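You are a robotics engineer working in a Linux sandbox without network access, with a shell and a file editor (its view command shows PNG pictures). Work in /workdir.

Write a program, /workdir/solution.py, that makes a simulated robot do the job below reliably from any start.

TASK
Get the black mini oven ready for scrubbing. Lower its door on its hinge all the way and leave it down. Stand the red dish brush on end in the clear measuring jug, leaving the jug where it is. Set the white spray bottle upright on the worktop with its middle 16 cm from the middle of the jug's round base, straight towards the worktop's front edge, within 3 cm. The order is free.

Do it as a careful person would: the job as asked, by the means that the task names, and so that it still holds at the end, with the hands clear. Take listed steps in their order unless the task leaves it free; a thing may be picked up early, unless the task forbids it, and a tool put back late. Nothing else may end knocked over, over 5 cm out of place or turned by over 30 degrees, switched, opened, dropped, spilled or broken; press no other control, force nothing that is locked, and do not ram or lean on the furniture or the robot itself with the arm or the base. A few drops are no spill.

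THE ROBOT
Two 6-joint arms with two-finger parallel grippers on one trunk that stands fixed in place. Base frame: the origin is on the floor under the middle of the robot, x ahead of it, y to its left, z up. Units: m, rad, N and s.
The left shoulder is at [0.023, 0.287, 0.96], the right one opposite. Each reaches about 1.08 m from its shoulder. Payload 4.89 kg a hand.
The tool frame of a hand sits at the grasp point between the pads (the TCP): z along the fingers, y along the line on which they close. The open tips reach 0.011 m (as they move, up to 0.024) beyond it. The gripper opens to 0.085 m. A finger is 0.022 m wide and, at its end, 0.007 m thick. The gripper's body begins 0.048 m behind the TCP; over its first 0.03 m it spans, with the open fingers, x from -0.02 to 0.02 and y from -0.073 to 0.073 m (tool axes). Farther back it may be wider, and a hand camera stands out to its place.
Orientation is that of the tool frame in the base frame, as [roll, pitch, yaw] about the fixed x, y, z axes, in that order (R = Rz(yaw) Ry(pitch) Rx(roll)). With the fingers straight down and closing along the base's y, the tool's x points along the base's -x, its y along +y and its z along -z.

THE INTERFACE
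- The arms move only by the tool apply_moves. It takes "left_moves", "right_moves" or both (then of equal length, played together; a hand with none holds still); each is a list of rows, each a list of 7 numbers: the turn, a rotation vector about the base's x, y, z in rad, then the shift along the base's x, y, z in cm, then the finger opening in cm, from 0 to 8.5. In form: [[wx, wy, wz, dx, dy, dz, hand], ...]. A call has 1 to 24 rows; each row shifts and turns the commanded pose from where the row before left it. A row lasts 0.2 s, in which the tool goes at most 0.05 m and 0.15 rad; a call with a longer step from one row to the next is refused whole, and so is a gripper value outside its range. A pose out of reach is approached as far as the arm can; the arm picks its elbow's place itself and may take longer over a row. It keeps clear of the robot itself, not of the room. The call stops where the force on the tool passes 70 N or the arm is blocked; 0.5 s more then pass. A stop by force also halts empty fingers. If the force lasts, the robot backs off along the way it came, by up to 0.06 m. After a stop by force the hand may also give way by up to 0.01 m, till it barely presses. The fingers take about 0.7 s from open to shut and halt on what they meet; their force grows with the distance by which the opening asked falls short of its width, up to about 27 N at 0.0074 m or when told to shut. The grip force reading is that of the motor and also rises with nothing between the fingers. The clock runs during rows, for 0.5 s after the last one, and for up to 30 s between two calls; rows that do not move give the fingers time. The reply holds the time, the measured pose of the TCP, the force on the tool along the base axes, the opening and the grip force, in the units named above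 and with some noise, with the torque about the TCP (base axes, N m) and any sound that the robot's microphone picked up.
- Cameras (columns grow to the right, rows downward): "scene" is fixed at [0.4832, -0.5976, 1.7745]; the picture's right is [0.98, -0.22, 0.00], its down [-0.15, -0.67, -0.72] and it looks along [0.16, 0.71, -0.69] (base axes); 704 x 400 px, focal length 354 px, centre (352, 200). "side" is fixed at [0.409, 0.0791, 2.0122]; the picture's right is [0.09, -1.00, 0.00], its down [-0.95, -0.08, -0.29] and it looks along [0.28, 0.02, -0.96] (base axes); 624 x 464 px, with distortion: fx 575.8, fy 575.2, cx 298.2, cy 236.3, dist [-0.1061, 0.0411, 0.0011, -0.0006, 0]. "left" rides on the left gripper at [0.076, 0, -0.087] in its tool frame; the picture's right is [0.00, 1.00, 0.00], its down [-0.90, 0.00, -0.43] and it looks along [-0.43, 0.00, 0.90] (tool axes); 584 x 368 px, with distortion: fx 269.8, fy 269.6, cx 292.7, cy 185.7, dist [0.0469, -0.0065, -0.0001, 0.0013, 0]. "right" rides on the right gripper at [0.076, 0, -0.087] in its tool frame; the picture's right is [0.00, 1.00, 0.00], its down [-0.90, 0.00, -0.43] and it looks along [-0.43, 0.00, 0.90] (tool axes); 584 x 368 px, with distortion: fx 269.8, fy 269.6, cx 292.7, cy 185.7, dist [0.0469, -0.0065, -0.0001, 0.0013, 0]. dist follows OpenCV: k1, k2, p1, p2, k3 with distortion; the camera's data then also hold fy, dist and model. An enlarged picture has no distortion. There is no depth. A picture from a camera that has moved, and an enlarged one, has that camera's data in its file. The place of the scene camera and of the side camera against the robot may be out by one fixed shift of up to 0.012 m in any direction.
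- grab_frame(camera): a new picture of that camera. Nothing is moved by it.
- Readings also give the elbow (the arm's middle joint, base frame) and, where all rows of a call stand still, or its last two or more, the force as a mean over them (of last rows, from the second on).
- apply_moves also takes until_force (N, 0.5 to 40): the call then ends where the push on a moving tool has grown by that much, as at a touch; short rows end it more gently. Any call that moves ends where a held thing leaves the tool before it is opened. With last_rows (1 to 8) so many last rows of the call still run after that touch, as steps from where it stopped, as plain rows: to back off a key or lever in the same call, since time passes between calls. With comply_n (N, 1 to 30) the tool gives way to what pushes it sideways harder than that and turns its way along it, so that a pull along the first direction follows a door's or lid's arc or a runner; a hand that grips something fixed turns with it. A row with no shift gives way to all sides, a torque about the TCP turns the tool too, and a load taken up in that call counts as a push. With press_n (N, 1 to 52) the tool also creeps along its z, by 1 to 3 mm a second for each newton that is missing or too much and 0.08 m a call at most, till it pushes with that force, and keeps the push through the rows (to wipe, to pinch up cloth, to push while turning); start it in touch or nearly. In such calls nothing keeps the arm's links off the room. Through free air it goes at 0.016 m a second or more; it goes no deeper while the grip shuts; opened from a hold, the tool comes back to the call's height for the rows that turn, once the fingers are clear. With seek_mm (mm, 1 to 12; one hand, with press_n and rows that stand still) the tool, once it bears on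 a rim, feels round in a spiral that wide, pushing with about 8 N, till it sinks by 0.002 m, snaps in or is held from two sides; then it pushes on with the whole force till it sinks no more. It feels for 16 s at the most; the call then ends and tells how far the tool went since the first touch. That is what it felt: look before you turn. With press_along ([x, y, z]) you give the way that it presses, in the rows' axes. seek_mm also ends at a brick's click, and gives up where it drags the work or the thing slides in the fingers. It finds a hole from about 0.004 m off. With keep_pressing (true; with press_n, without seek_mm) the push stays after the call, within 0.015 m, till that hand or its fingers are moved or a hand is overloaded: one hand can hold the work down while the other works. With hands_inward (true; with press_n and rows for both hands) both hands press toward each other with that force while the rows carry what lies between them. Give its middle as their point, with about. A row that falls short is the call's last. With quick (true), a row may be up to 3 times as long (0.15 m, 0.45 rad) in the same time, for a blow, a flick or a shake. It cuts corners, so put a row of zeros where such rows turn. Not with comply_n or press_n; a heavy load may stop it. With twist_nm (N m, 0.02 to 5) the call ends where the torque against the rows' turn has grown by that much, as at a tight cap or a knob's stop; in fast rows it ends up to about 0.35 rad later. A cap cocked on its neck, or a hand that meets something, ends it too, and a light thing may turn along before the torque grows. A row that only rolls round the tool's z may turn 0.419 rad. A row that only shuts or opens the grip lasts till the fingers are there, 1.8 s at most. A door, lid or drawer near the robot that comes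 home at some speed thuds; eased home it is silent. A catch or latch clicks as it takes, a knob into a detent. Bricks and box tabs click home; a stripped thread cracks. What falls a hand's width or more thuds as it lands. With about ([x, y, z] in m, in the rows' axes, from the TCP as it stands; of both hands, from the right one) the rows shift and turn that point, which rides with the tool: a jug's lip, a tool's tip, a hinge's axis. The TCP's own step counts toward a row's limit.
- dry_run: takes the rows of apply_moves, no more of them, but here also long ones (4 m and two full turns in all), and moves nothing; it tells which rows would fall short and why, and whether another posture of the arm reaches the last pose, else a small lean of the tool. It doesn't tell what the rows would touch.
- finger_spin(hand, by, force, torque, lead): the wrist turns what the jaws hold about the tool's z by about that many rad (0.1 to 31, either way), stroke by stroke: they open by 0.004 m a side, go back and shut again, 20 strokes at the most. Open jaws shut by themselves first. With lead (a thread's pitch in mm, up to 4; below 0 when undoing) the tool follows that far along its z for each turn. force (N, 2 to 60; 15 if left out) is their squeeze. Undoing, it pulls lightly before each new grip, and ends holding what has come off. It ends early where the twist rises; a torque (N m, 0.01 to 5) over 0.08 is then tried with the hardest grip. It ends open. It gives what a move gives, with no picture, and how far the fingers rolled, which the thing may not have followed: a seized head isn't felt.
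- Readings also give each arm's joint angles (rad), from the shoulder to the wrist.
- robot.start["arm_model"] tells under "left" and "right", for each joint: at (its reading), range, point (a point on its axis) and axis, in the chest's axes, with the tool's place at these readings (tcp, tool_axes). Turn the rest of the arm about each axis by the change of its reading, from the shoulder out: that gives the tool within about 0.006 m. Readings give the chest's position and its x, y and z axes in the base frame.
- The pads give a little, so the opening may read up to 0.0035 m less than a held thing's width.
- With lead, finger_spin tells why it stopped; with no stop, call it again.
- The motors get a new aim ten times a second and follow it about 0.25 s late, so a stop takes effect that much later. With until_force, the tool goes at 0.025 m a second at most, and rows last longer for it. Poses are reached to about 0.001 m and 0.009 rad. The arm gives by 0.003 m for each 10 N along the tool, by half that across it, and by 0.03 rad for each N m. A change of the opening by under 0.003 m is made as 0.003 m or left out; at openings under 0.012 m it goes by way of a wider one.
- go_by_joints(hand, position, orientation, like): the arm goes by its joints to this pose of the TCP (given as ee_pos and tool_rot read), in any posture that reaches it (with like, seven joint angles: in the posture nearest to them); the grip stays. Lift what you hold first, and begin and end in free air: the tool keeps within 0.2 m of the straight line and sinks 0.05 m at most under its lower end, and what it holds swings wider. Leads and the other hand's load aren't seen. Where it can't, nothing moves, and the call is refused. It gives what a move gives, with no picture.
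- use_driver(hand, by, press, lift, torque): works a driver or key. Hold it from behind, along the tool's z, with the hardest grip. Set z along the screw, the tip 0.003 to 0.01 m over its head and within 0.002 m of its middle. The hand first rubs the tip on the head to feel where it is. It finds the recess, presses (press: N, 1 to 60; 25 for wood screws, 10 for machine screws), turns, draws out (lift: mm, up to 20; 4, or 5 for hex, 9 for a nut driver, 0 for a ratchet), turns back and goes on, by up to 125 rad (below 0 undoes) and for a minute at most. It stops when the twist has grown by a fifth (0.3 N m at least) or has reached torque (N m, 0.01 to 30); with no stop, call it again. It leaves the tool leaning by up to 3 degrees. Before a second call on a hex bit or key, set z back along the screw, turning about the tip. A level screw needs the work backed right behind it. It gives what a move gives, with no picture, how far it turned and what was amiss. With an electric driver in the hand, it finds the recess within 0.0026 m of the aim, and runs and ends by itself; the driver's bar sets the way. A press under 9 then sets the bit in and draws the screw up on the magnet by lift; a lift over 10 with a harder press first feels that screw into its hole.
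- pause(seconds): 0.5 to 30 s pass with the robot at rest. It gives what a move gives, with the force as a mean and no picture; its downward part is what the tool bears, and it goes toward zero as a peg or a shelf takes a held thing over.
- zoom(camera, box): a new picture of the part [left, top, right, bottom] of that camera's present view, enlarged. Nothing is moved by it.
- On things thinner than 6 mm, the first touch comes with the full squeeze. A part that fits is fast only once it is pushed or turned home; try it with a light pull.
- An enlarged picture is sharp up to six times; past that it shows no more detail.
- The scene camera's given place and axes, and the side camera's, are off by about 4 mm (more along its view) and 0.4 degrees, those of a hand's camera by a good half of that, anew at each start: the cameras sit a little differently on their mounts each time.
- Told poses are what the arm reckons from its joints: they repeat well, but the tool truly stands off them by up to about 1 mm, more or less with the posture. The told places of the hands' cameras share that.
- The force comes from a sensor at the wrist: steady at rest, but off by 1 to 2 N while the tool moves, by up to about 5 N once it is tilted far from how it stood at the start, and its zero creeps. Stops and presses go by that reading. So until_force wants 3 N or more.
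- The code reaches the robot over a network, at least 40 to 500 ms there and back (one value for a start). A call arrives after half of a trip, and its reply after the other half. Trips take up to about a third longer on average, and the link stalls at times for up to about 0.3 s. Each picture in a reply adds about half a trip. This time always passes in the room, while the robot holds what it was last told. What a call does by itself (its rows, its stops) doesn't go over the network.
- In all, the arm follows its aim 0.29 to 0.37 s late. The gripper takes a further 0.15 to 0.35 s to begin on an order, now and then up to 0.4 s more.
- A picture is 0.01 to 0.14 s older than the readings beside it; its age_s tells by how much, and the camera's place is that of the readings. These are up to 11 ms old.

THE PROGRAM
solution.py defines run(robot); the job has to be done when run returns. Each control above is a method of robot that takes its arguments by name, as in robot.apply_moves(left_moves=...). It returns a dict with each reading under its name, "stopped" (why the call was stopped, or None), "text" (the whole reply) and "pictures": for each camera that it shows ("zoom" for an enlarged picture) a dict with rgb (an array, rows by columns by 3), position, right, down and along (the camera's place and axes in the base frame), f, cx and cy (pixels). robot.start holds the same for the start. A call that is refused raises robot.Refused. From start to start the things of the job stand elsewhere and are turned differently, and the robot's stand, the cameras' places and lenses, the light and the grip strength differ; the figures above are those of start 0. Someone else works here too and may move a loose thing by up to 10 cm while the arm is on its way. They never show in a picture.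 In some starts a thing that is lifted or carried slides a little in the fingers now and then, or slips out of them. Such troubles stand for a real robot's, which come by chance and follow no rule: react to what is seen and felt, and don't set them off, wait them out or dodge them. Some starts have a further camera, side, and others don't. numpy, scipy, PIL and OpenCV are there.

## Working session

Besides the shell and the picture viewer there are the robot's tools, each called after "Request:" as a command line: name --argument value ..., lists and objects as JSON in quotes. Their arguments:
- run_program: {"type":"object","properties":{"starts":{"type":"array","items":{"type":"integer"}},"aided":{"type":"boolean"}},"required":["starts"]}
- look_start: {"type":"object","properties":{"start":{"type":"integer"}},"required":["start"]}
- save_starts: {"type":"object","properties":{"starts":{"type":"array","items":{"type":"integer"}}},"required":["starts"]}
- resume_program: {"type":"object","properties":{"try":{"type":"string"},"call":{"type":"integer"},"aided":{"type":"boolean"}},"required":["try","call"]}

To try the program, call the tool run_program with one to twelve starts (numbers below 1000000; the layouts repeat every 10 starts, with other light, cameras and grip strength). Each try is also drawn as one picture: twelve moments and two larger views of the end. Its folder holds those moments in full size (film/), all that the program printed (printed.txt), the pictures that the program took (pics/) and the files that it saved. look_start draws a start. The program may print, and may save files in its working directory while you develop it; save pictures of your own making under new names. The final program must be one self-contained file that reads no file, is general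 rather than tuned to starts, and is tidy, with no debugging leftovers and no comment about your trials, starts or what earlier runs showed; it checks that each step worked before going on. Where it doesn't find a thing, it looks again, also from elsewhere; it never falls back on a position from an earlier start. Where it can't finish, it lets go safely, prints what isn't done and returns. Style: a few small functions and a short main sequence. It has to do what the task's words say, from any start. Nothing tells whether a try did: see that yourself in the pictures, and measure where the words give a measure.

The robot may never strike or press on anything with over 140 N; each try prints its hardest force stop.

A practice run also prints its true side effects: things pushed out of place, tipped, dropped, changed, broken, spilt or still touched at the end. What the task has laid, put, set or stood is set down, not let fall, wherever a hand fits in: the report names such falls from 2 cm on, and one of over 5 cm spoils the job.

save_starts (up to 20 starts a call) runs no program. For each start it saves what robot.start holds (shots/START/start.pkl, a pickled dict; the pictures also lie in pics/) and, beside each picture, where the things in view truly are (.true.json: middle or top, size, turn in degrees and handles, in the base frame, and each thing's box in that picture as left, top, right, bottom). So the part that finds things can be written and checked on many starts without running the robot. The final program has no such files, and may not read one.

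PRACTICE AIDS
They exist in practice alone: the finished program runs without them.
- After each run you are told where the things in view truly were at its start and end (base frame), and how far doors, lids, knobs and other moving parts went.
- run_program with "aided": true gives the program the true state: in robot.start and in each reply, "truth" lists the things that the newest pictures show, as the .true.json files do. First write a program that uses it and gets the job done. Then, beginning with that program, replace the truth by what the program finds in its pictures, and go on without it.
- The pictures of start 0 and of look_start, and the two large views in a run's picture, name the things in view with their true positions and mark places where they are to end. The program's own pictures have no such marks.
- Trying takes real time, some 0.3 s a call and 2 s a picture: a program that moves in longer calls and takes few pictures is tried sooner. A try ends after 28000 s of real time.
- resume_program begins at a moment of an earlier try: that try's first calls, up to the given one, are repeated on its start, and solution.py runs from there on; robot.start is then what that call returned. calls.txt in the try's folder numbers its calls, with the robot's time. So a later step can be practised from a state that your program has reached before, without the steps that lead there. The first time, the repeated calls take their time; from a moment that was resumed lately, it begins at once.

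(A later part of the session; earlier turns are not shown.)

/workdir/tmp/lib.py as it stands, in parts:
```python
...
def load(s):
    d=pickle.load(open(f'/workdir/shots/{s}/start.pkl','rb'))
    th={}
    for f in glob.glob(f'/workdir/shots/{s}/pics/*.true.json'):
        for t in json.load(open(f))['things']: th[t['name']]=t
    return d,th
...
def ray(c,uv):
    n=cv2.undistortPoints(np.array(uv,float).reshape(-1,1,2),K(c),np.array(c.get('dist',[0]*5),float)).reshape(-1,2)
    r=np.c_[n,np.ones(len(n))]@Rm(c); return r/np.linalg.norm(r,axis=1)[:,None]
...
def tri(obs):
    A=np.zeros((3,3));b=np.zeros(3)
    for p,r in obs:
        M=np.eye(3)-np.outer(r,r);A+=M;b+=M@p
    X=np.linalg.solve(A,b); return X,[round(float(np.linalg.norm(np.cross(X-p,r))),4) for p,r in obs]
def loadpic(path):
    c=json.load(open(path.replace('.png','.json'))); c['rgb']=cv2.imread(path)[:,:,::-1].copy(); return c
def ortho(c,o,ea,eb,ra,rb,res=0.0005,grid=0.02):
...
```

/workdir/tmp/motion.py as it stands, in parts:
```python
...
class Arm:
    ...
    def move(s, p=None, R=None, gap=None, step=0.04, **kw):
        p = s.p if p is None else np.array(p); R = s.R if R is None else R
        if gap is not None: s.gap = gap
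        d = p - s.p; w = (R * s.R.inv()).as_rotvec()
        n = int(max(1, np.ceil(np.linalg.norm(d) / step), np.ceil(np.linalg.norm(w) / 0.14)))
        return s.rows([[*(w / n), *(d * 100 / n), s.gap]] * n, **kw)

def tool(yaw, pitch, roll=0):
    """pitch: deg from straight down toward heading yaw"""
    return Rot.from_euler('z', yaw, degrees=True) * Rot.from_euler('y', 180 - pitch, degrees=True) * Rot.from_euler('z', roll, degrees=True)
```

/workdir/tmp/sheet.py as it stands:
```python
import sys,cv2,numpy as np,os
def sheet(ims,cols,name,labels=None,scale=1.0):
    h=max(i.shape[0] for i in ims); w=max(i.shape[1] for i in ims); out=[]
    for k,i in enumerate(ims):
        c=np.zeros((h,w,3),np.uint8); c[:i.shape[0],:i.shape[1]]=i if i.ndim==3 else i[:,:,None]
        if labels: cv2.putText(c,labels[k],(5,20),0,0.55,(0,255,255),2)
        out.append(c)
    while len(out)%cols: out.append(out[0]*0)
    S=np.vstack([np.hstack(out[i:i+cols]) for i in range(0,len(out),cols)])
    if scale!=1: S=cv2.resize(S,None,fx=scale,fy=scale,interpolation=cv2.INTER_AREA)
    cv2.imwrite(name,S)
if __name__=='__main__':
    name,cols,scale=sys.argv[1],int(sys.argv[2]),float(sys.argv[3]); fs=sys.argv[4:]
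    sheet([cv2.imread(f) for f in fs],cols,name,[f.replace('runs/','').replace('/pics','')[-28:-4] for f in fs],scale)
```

View /workdir/tmp/s.png

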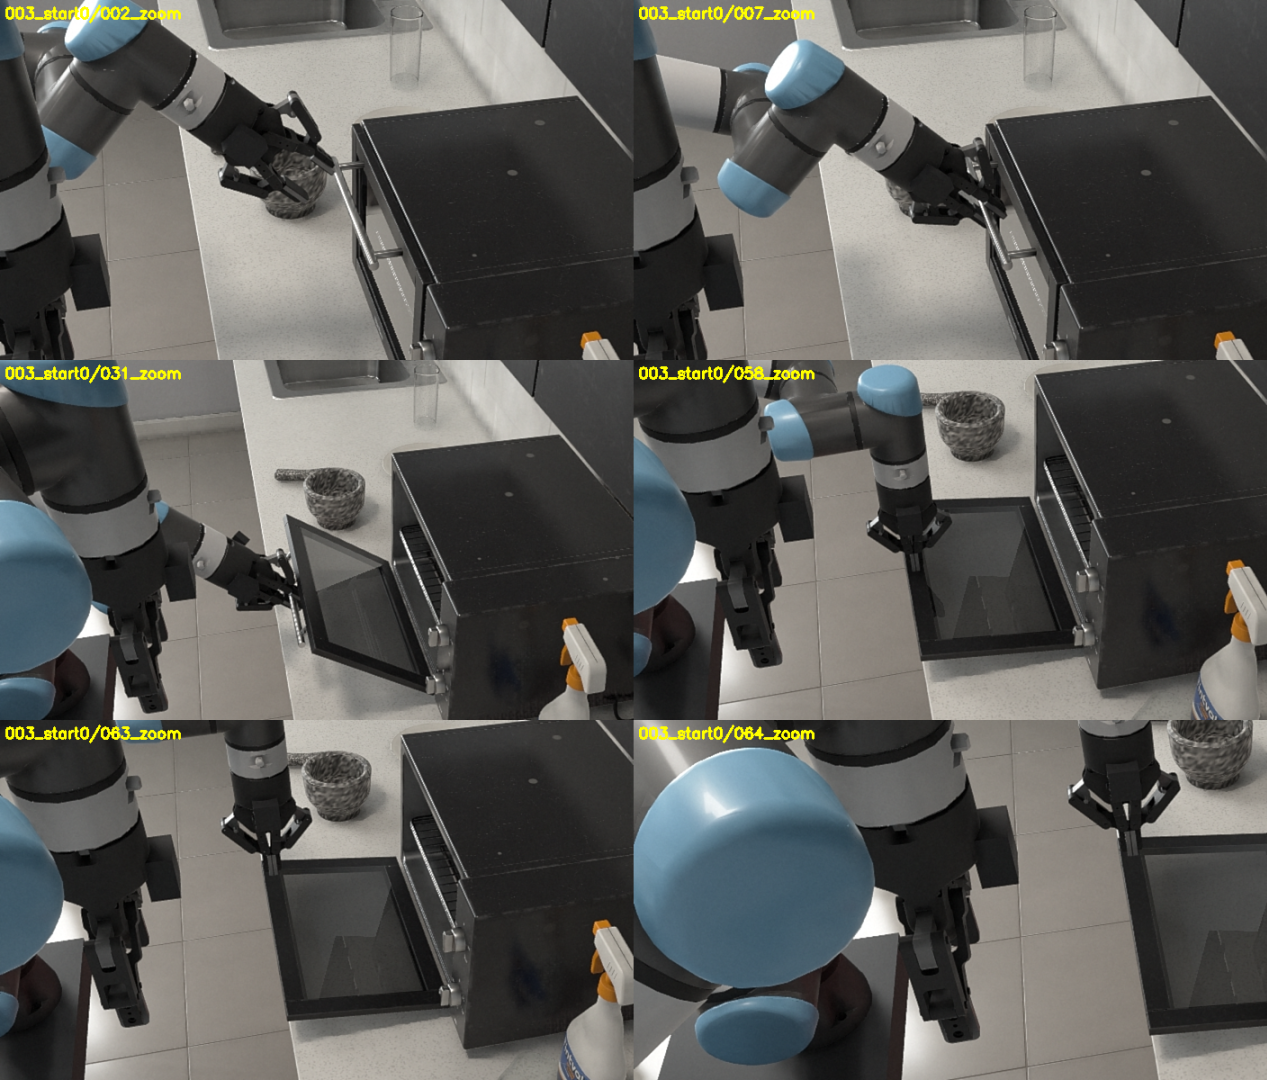

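```bash
cd /workdir; cat tmp/motion.py > solution.py; cat >> solution.py <<'E'

def run(robot):
    L = Arm(robot, 'left'); R = Arm(robot, 'right')
    R.move([0.40, -0.2, 1.12], tool(0, 0), gap=8.5)
    L.move([0.40, 0.30, 1.25], tool(-90, 55, 0))
    r = robot.grab_frame(camera='left'); print(R.p, R.R.as_quat(), r['pictures']['left']['along'])
    box = [212, 110, 372, 280]
    robot.zoom(camera='left', box=box)
    R.move(R=tool(0, 0, 90)); robot.zoom(camera='left', box=box); print(R.p, R.R.as_quat())
    R.move(gap=4.0); R.move(); robot.zoom(camera='left', box=box)
    R.move(gap=1.2); R.move(); robot.zoom(camera='left', box=box)
    R.move([0.42, -0.17, 1.1], tool(0, 55, 0), gap=8.5)
    r = robot.grab_frame(camera='right')
    r = robot.grab_frame(camera='scene')
E
```

```text
(no output)
```

Request:
run_program --starts '[3]' --aided true

```text
start 3: the program ran to its end; ended at 23 s after 15 calls; force stops 0; side effects: oven door was not taken as far as it goes; picture: runs/004_start3/film.png
truly, at the start (base frame, m): mini oven door middle [0.827, 0.309, 1.053], turned to -0.0 degrees (shut 0.0, open 88.0); dish brush middle [0.851, -0.103, 0.93], turned 140.0 degrees; jug top [0.93, -0.328, 0.914], turned -90.0 degrees; spray bottle middle [1.024, -0.141, 1.045], turned -90.0 degrees
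truly, at the end (base frame, m): mini oven door middle [0.827, 0.309, 1.053], turned to -0.0 degrees (shut 0.0, open 88.0); dish brush middle [0.851, -0.103, 0.93], turned 140.0 degrees; jug top [0.93, -0.328, 0.914], turned -90.0 degrees; spray bottle middle [1.024, -0.141, 1.045], turned -90.0 degrees
truly, parts that move: mini oven door turns from 0 (shut) to 88 (open) degrees: -0 at the start, -0 to -0 on the way, -0 at the end
[ 0.4    -0.2001  1.12  ] [7.95529734e-04 9.99998866e-01 7.95529734e-04 1.00063334e-03] [ 0.0011 -0.9862 -0.1653]
[ 0.4002 -0.2     1.12  ] [7.05972981e-01 7.08238318e-01 5.63989269e-04 5.62185320e-04]
```

```bash
cd /workdir/tmp; python3 -c "
from lib import *
from sheet import sheet
import glob
fs=sorted(glob.glob('/workdir/runs/004_start3/pics/*zoom.png'))
ims=[ortho(loadpic(f),[0.4,-0.2,1.12],[1,0,0],[0,0,1],(-0.14,0.10),(-0.04,0.22),res=0.0006) for f in fs]
ims=[np.clip((i/255.)**0.6*255,0,255).astype(np.uint8) for i in ims]
cv2.imwrite('s.png',np.hstack(ims))
np.set_printoptions(precision=3,suppress=True)
def ob(s,n,uv):
    d,th=load(s); c=d['pictures'][n]; return c['position'],ray(c,[uv])[0]
print(tri([ob(1,'side',(1099-624,425)),ob(2,'side',(1457-1248,87)),ob(5,'side',(1460-1248,550-464))]))
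print(tri([ob(1,'side',(1178-624,213)),ob(2,'side',(1337-1248,222)),ob(5,'side',(1352-1248,691-464))]))
for s,uv in ((1,(1247-624,190)),(2,(1,190)),(5,(1,672-464))): print(ob(s,'side',uv))
print(tri([ob(1,'side',(1247-624,190)),ob(2,'side',(1,190)),ob(5,'side',(1,672-464))]))
"; grep -h "kitchen\|bowl" ../runs/*/printed.txt | head -3
```

```text
(array([0.2  , 0.518, 0.875]), [0.0064, 0.0052, 0.0106])
(array([-0.02 ,  0.008,  0.904]), [0.0075, 0.0123, 0.0049])
(array([0.622, 0.187, 2.025]), array([-0.595, -0.163, -0.787]))
(array([ 0.651, -0.087,  2.085]), array([-0.63 ,  0.08 , -0.772]))
(array([0.575, 0.016, 2.063]), array([-0.633, -0.012, -0.774]))
(array([-0.042,  0.007,  1.232]), [0.0525, 0.0066, 0.0488])
```

View /workdir/tmp/s.png

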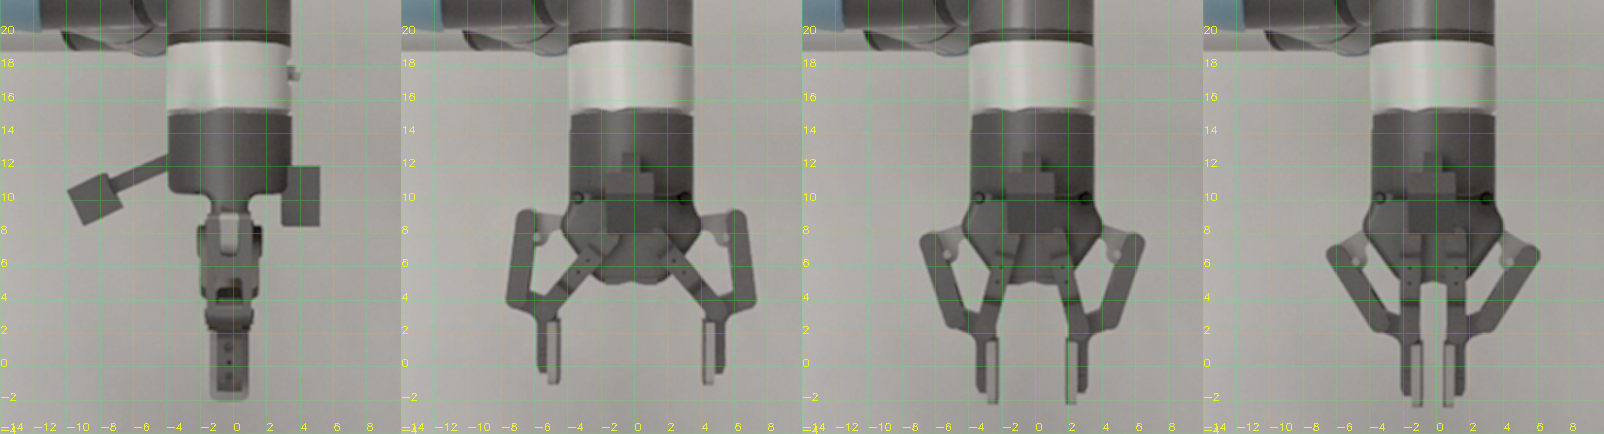

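```bash
mkdir -p /workdir/src; cd /workdir/src; cat > a_base.py <<'E'
"""Get the mini oven ready: brush into the jug, bottle in front of the jug, oven door down.

Things are found by matching their shapes against the pictures. Moves are planned against a
model of the kitchen and both arms. Poses are 4 x 4 matrices in the robot's base frame.
"""
from itertools import product

import cv2
import numpy as np
from scipy.spatial.transform import Rotation

X, Y, Z = np.eye(3)
WORKTOP = 0.91


class Trouble(Exception):
    """A step did not work out."""


# ---------------------------------------------------------------- poses

def shift(offset):
    offset = np.asarray(offset, float)
    pose = np.tile(np.eye(4), offset.shape[:-1] + (1, 1))
    pose[..., :3, 3] = offset
    return pose


def spin(rotvec):
    rotvec = np.asarray(rotvec, float)
    pose = np.tile(np.eye(4), rotvec.shape[:-1] + (1, 1))
    matrices = Rotation.from_rotvec(rotvec.reshape(-1, 3)).as_matrix()
    pose[..., :3, :3] = matrices.reshape(rotvec.shape + (3,))
    return pose


def turn(axis, degrees):
    return spin(np.radians(degrees)[..., None] * axis)


def about(point, change):
    return shift(point) @ change @ shift(-np.asarray(point))


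def place(pose):
    return pose[..., :3, 3]


def carry(pose, points):
    """Points given in the frame of a pose, in the base frame."""
    return np.asarray(points) @ np.swapaxes(pose[..., :3, :3], -1, -2) + place(pose)[..., None, :]


def norm(vectors):
    return np.sqrt((vectors * vectors).sum(-1))


def unit(vectors):
    return vectors / (norm(vectors)[..., None] + 1e-12)


def difference(start, end):
    """The turn, as a rotation vector, and the shift from one pose to another."""
    matrices = end[..., :3, :3] @ np.swapaxes(start[..., :3, :3], -1, -2)
    rotvec = Rotation.from_matrix(matrices.reshape(-1, 3, 3)).as_rotvec()
    return rotvec.reshape(matrices.shape[:-1]), place(end) - place(start)


def between(start, end, shares):
    """Poses at these shares of the straight way; they form the last axis before the matrix."""
    rotvec, step = difference(start, end)
    shares = np.asarray(shares)[..., None]
    poses = spin(shares * rotvec[..., None, :]) @ start[..., None, :, :]
    poses[..., :3, 3] = place(start)[..., None, :] + shares * step[..., None, :]
    return poses


def pointing(heading, dip, roll=0.0):
    """Fingers along a compass heading, dipping below the level, with the camera underneath."""
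    return turn(Z, heading) @ turn(Y, 90.0 + dip) @ turn(Z, roll)


def backed(pose, distance):
    return pose @ shift([0, 0, -distance])


def raised(pose, height):
    return shift([0, 0, height]) @ pose


# ---------------------------------------------------------------- shapes

def chain(start, end, radius, count):
    """Balls (x, y, z, radius) in a row."""
    return np.linspace([*start, radius], [*end, radius], count)


def moved(pose, balls):
    centres = carry(pose, balls[:, :3])
    return np.concatenate([centres, np.broadcast_to(balls[:, 3:], centres.shape[:-1] + (1,))], -1)


# The kitchen's frame lies on the floor under the middle of the door's hinge, x towards the wall.
FRONT_EDGE = -0.23
HINGE = np.array([0.0, 0.0, 0.932])
BAR = np.array([-0.044, 0.0425, 1.148])
BAR_HALF_LENGTH, BAR_RADIUS = 0.12, 0.006
DOOR_DOWN = 82.7
WORKTOP_BOX = ((FRONT_EDGE, -2, 0), (1, 3, WORKTOP))
KITCHEN_BOXES = [
    ((-0.255, -2, 0), (1, -0.35, 0.87)),             # drawer handles
    ((0.33, -2, 0), (1, 3, 3)),                      # back wall with its socket
    ((-1, -2, 0), (1, -1.01, 3)),                    # end wall
    ((-0.01, -2, 1.465), (1, 3, 3)),                 # wall cupboards with their handles
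    ((-0.008, -0.217, 0), (0.33, 0.217, 1.178)),     # oven
    ((-0.03, -0.21, 0.97), (0, -0.155, 1.13)),       # its dials
    ((0.05, -1.01, 0), (0.33, -0.72, 1.02)),         # fruit bowl
    ((-0.16, 0.27, 0), (0.33, 1, 1.03)),             # mortar and dishes
]
BAR_BOX = ((-0.051, -0.08, 1.14), (0, 0.165, 1.156))
OPEN_DOOR_BOX = ((-0.245, -0.145, 0), (0, 0.217, 0.972))
STAND_BOXES = [((-0.2, -0.56, 0), (0.18, 0.56, 0.80)), ((-0.07, -0.03, 0), (0.01, 0.03, 1.7))]

# The brush lies along x with its head ahead and its bristles down; the frame is its middle.
BRUSH = np.array([
    [-0.115, 0, -0.012, 0.0105], [-0.095, 0, -0.010, 0.0115], [-0.075, 0, -0.008, 0.0118],
    [-0.055, 0, -0.006, 0.0118], [-0.035, 0, -0.004, 0.0112], [-0.015, 0, -0.002, 0.0100],
    [0.005, 0, 0.001, 0.0088], [0.025, 0, 0.004, 0.0082], [0.045, 0, 0.007, 0.0082],
    [0.065, 0, 0.010, 0.0088], [0.100, 0, 0.002, 0.0250]])
BRUSH_HEAD = np.array([0.100, 0, 0.002])
BRUSH_REST = 0.0195

# The bottle's frame is the middle of its base, with the nozzle towards x.
BOTTLE = np.vstack(
    [chain((-0.024, 0, z), (0.024, 0, z), 0.029, 3) for z in (0.029, 0.068, 0.107)]
    + [chain((-0.042, y, 0.01), (0.042, y, 0.01), 0.01, 3) for y in (-0.016, 0.016)]
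    + [chain((-0.011, 0, 0.138), (0.011, 0, 0.138), 0.025, 2),
       chain((0, 0, 0.165), (0, 0, 0.22), 0.018, 3),
       chain((-0.026, 0, 0.252), (0.044, 0, 0.254), 0.019, 4),
       [[0.041, 0, 0.21, 0.012]]])
BOTTLE_NECK = np.array([0.0, 0.0, 0.189])
BOTTLE_GOAL = 0.16

# The jug's frame is the middle of its base, with the handle towards x.
JUG_HEIGHT, JUG_BASE_RADIUS, JUG_RIM_RADIUS = 0.145, 0.050, 0.060
JUG_HANDLE_BOX = ((-0.072, -0.014, 0.03), (0.104, 0.014, JUG_HEIGHT))
E
cat > b_plan.py <<'E'


# ---------------------------------------------------------------- the arms and the room

UPPER_ARM, FOREARM, WRIST_OFFSET, WRIST_LINK, TOOL_LENGTH = 0.425, 0.392, 0.134, 0.100, 0.242


def gripper_balls(opening):
    half = opening / 2
    tip = 0.023 - 0.012 * (opening / 0.085) ** 3
    elbow = 0.053 + 0.16 * opening
    finger = np.array([
        [0.005, half + 0.005, tip - 0.006, 0.006], [0.004, half + 0.007, tip - 0.021, 0.007],
        [0.004, half + 0.018, tip - 0.050, 0.012], [0.0, half / 2 + 0.012 + elbow / 2, tip - 0.072, 0.013],
        [0.0, elbow, tip - 0.094, 0.013]])
    mirrored = [finger * [x, y, 1, 1] for x, y in product((1, -1), repeat=2)]
    body = [[0, -0.018, -0.072, 0.026], [0, 0.018, -0.072, 0.026], [-0.042, 0, -0.102, 0.024],
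            [0.082, 0, -0.100, 0.022], [0.05, 0, -0.118, 0.012]]
    return np.unique(np.vstack(mirrored + [body, chain((0, 0, -0.125), (0, 0, -0.265), 0.044, 5)]) + 0.0, axis=0)


def arm_balls(base, poses):
    """Balls round the upper arm and round the rest of the arm, and whether the poses are in reach."""
    side = -np.sign(base[1])
    along = poses[..., :3, 2]
    wrist = place(poses) - TOOL_LENGTH * along
    out = wrist - base
    radius = np.maximum(norm(out[..., :2]), WRIST_OFFSET)
    heading = np.arctan2(out[..., 1], out[..., 0]) - side * np.arcsin(WRIST_OFFSET / radius)
    ahead = np.cos(heading)[..., None] * X + np.sin(heading)[..., None] * Y
    across = np.cross(Z, ahead)
    link = np.cross(along, across)
    bend, link = norm(link), unit(link)
    knee = wrist - WRIST_LINK * link
    far, high = ((knee - base) * ahead).sum(-1), knee[..., 2] - base[2]
    span = np.hypot(far, high)
    cosine = (UPPER_ARM ** 2 + span ** 2 - FOREARM ** 2) / (2 * UPPER_ARM * span)
    lift = np.arctan2(high, far) + np.arccos(np.clip(cosine, -1, 1))
    elbow = base + UPPER_ARM * (np.cos(lift)[..., None] * ahead + np.sin(lift)[..., None] * Z)
    pitch = (np.arctan2(far - UPPER_ARM * np.cos(lift), high - UPPER_ARM * np.sin(lift)) % (2 * np.pi)
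             + np.arctan2(link[..., 2], (link * ahead).sum(-1)))
    roll = np.arctan2((link * poses[..., :3, 1]).sum(-1), -(link * poses[..., :3, 0]).sum(-1))
    reached = (span > 0.19) & (span < 0.802) & (bend > 0.35) & (abs(roll) < 2.98) & (pitch > -0.3) & (pitch < 4.65)

    def rod(start, end, size, count):
        centres = np.linspace(start, end, count, axis=-2)
        return np.concatenate([centres, np.full(centres.shape[:-1] + (1,), size)], -1)

    aside = side * across
    upper = [rod(base + 0.14 * aside, elbow + 0.14 * aside, 0.064, 7), rod(base + 0 * aside, base - 0.08 * Z + 0 * aside, 0.07, 2)]
    lower = [rod(elbow, knee - 0.127 * aside, 0.055, 7), rod(knee - 0.15 * aside, knee - 0.06 * aside, 0.046, 2),
             rod(knee - 0.025 * link, knee + 0.04 * link, 0.046, 2)]
    return np.concatenate(upper, -2), np.concatenate(lower, -2), reached


def ball_gap(balls, others):
    """The least gap between two sets of balls."""
    a, b = balls[..., :3], others[..., :3]
    squares = (a * a).sum(-1)[..., None] + (b * b).sum(-1)[..., None, :] - 2 * a @ np.swapaxes(b, -1, -2)
    return (np.sqrt(abs(squares)) - balls[..., 3:] - others[..., None, :, 3]).min((-1, -2))


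def box_gap(balls, frame, boxes):
    """The least gap between balls and boxes that are given by two corners in a frame."""
    local = np.moveaxis((balls[..., :3] - place(frame)) @ frame[:3, :3], -1, 0).astype(np.float32, order="C")
    gap = np.inf
    for low, high in boxes:
        x, y, z = (np.maximum(lo - axis, axis - hi) for lo, hi, axis in zip(low, high, local))
        outside = np.sqrt(np.maximum(x, 0) ** 2 + np.maximum(y, 0) ** 2 + np.maximum(z, 0) ** 2)
        gap = np.minimum(gap, outside + np.minimum(np.maximum(np.maximum(x, y), z), 0))
    return (gap - balls[..., 3]).min(-1)


def jug_gap(balls, jug):
    beside = norm(balls[..., :2] - place(jug)[:2]) - JUG_RIM_RADIUS
    above = balls[..., 2] - WORKTOP - JUG_HEIGHT
    body = np.hypot(np.maximum(beside, 0), np.maximum(above, 0)) + np.minimum(np.maximum(beside, above), 0)
    return np.minimum((body - balls[..., 3]).min(-1), box_gap(balls, jug, [JUG_HANDLE_BOX]))


class Room:
    """What is known of the kitchen: the poses of the things, and whether the door is down."""

    def __init__(self):
        self.kitchen = None
        self.things = {}
        self.door_down = False

    def gap(self, balls, ignore=()):
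        boxes = KITCHEN_BOXES + [WORKTOP_BOX] * ("worktop" not in ignore)
        if "door" not in ignore:
            boxes = boxes + [OPEN_DOOR_BOX if self.door_down else BAR_BOX]
        gap = box_gap(balls, self.kitchen, boxes)
        for name, pose in self.things.items():
            if name not in ignore:
                found = jug_gap(balls, pose) if name == "jug" else ball_gap(balls, moved(pose, SHAPES[name]))
                gap = np.minimum(gap, found)
        return gap


SHAPES = {"brush": BRUSH, "bottle": BOTTLE}


class Hand:
    """One arm: its readings, its straight moves, and routes that keep clear of everything."""

    def __init__(self, robot, side, room):
        self.robot, self.side, self.room = robot, side, room
        self.base = np.add(robot.start["chest position"], robot.start["arm_model"][side]["point"][0])
        self.other = None
        self.opening = 0.085
        self.load = None
        self.note(robot.start)

    def note(self, reply):
        rotvec = Rotation.from_euler("xyz", reply[f"{self.side}_tool_rot"]).as_rotvec()
        self.pose = shift(reply[f"{self.side}_ee_pos"]) @ spin(rotvec)
        self.gap = reply[f"{self.side}_finger_gap"]
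        self.force = np.array(reply[f"{self.side}_ft_force"])
        self.reply = reply
        return reply

    def rows(self, poses, step):
        rows, last = [], self.pose
        for pose in poses:
            rotvec, offset = difference(last, pose)
            count = int(np.ceil(max(norm(offset) / step, norm(rotvec) / min(0.14, 5 * step), 1e-6)))
            rows += [[*(rotvec / count).tolist(), *(100 * offset / count).tolist(), 100 * self.opening]] * count
            last = pose
        return rows

    def move(self, *poses, step=0.04, **options):
        """Go straight through these poses. Returns why the arm stopped early, or None."""
        rows = self.rows(poses, step)
        for first in range(0, len(rows), 24):
            reply = self.note(self.robot.apply_moves(**{f"{self.side}_moves": rows[first:first + 24]}, **options))
            log("move", self.side, place(self.pose), "gap", self.gap, "F", self.force, reply["stopped"], sounds(reply))
            if reply["stopped"]:
                return reply["stopped"]
        return None

    def fingers(self, opening):
        self.opening = opening
        self.note(self.robot.apply_moves(**{f"{self.side}_moves": [[0] * 6 + [100 * opening]] * 3}))
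        log("fingers", self.side, opening, "gap", self.gap, "F", self.force, self.reply["stopped"], sounds(self.reply))

    def balls(self):
        upper, lower, _ = arm_balls(self.base, self.pose)
        return np.vstack([upper, lower, moved(self.pose, gripper_balls(self.opening))])

    def clearance(self, poses, opening=None, load=None, ignore=()):
        """How far arm and load stay from everything in these poses; negative where out of reach."""
        upper, lower, reached = arm_balls(self.base, poses)
        hand = moved(poses, gripper_balls(self.opening if opening is None else opening))
        outer = np.concatenate([lower, hand], -2)
        whole = np.concatenate([upper, outer], -2)
        body = np.minimum.reduce([ball_gap(whole, self.other.balls()) - 0.02, ball_gap(hand, upper) - 0.01,
                                  ball_gap(hand[..., hand[(0,) * (hand.ndim - 2)][:, 3] < 0.03, :], lower[..., :7, :]),
                                  box_gap(outer, np.eye(4), STAND_BOXES) - 0.01])
        gap = np.minimum(body, self.room.gap(whole, ignore))
        if "worktop" in ignore:
            gap = np.minimum(gap, box_gap(outer[..., outer[(0,) * (outer.ndim - 2)][:, 3] > 0.015, :], self.room.kitchen, [WORKTOP_BOX]))
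        if load is not None:
            held = moved(poses, load)
            floor = box_gap(held, self.room.kitchen, [WORKTOP_BOX]) * 2.5
            gap = np.minimum.reduce([gap, floor, self.room.gap(held, (*ignore, "worktop"))])
        return np.where(reached, gap, np.minimum(gap, 0) - 0.05)

    def route(self, goal):
        """Corner poses of a short way to the goal that keeps clear and carries a load low."""
        random = np.random.default_rng(0)
        ends = self.clearance(np.array([self.pose, goal]), load=self.load)
        spread = np.array([0.12, 0.12, 0.09, 0.25, 50.0])
        best, best_cost, best_gap = np.array([[0, 0, 0, 1 / 3, 0], [0, 0, 0, 2 / 3, 0]]), np.inf, -1
        for scale in (0, 1, 0.6, 1, 0.35, 0.2, 0.1, 2, 1, 0.5, 0.25):
            tries = best + scale * spread * random.normal(size=(90 if scale else 1, 2, 5)) * random.random((90 if scale else 1, 1, 5))
            corners = self.corners(goal, tries)
            costs, gaps = self.judge(corners)
            if costs.min() < best_cost:
                pick = costs.argmin()
                best, best_cost, best_gap, way = tries[pick], costs[pick], gaps[pick], corners[pick]
            if scale == 0 and best_gap > min(0.035, ends.min() - 0.002) > 0:
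                return [goal]
            if scale == 0.1 and best_gap > min(0.012, ends.min() - 0.003):
                break
        log("route", "ends", ends, "gap", best_gap, "cost", best_cost, best.ravel())
        if best_gap < min(0.006, ends[0] - 0.003):
            raise Trouble("no clear way for the arm")
        return list(way[1:])

    def corners(self, goal, tries):
        """Ways with two corners, each off the straight way by x, y, z, share and a turn."""
        straight = between(self.pose, goal, np.clip(tries[..., 3], 0, 1))
        corners = turn(Z, tries[..., 4]) @ straight
        corners[..., :3, 3] = place(straight) + tries[..., :3]
        ends = np.broadcast_to([self.pose, goal], corners.shape)
        return np.concatenate([ends[:, :1], corners, ends[:, 1:]], 1)

    def judge(self, corners):
        poses = between(corners[:, :-1], corners[:, 1:], np.linspace(0, 1, 15))
        rotvec, step = difference(corners[:, :-1], corners[:, 1:])
        lengths = norm(step) + 0.15 * norm(rotvec)
        gaps = self.clearance(poses, load=self.load)
        weight = 1 + 8 * (np.maximum(0.04 - gaps, 0) / 0.03) ** 2
        if self.load is not None:
            held = moved(poses, self.load)
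            inward = (held[..., :3].mean(-2) - place(self.room.kitchen)) @ self.room.kitchen[:3, 0] - FRONT_EDGE
            weight += 12 * ((held[..., 2] - held[..., 3]).min(-1) - WORKTOP).clip(0) + 60 * (0.1 - inward).clip(0)
        least = gaps.min((1, 2))
        return (lengths * weight.mean(-1)).sum(-1) + 100 * (0.008 - least).clip(0), least

    def travel(self, goal):
        """Go to a pose by a clear route."""
        for corner in self.route(goal):
            stopped = self.move(corner, step=0.04 if self.load is None else 0.025)
            if stopped:
                raise Trouble(f"the {self.side} arm was stopped: {stopped}")
        if norm(place(self.pose) - place(goal)) > 0.01:
            raise Trouble(f"the {self.side} arm fell short")
E
cat > dbg.py <<'E'


import time
np.set_printoptions(precision=3, suppress=True, linewidth=200)
def log(*a): print(*a)
def sounds(reply):
    return [l for l in reply["text"].split("\n") if not l.startswith(("clock", "left_", "right_", "chest", "left j", "right j"))]
E
cat > /workdir/tmp/fake.py <<'E'
import sys,pickle,numpy as np
sys.path.insert(0,'/workdir/tmp'); sys.path.insert(0,'/workdir')
from lib import load
class Fake:
    """kinematic stand-in"""
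    class Refused(Exception): pass
    def __init__(s,n):
        s.start,s.th=load(n)
E
cd /workdir; cat src/a_base.py src/b_plan.py src/dbg.py > tmp/m.py; cd tmp; python3 -c "
from m import *
from fake import *
r=Fake(0); room=Room(); room.kitchen=shift([0.727,0.27,0])
R=Hand(r,'right',room); L=Hand(r,'left',room); R.other=L; L.other=R
for h in (R,L):
    u,l,ok=arm_balls(h.base,h.pose); print(l[0],r.start[h.side+'_elbow'],ok,h.clearance(h.pose))
print(gripper_balls(0.04).shape, R.balls().shape)
t=time.time(); print(R.route(shift([0.6,-0.3,1.0])@pointing(160,90))); print(time.time()-t)
"

```

```text
[ 0.034 -0.434  1.384  0.055] [0.03, -0.428, 1.3841] True 0.1181975889439123
[-0.063  0.454  1.365  0.055] [-0.065, 0.4472, 1.3651] True 0.12181904521627943
(26, 4) (46, 4)
[array([[ 0.94 , -0.342, -0.   ,  0.6  ],
       [-0.342, -0.94 ,  0.   , -0.3  ],
       [-0.   ,  0.   , -1.   ,  1.   ],
       [ 0.   ,  0.   ,  0.   ,  1.   ]])]
0.008644580841064453
```

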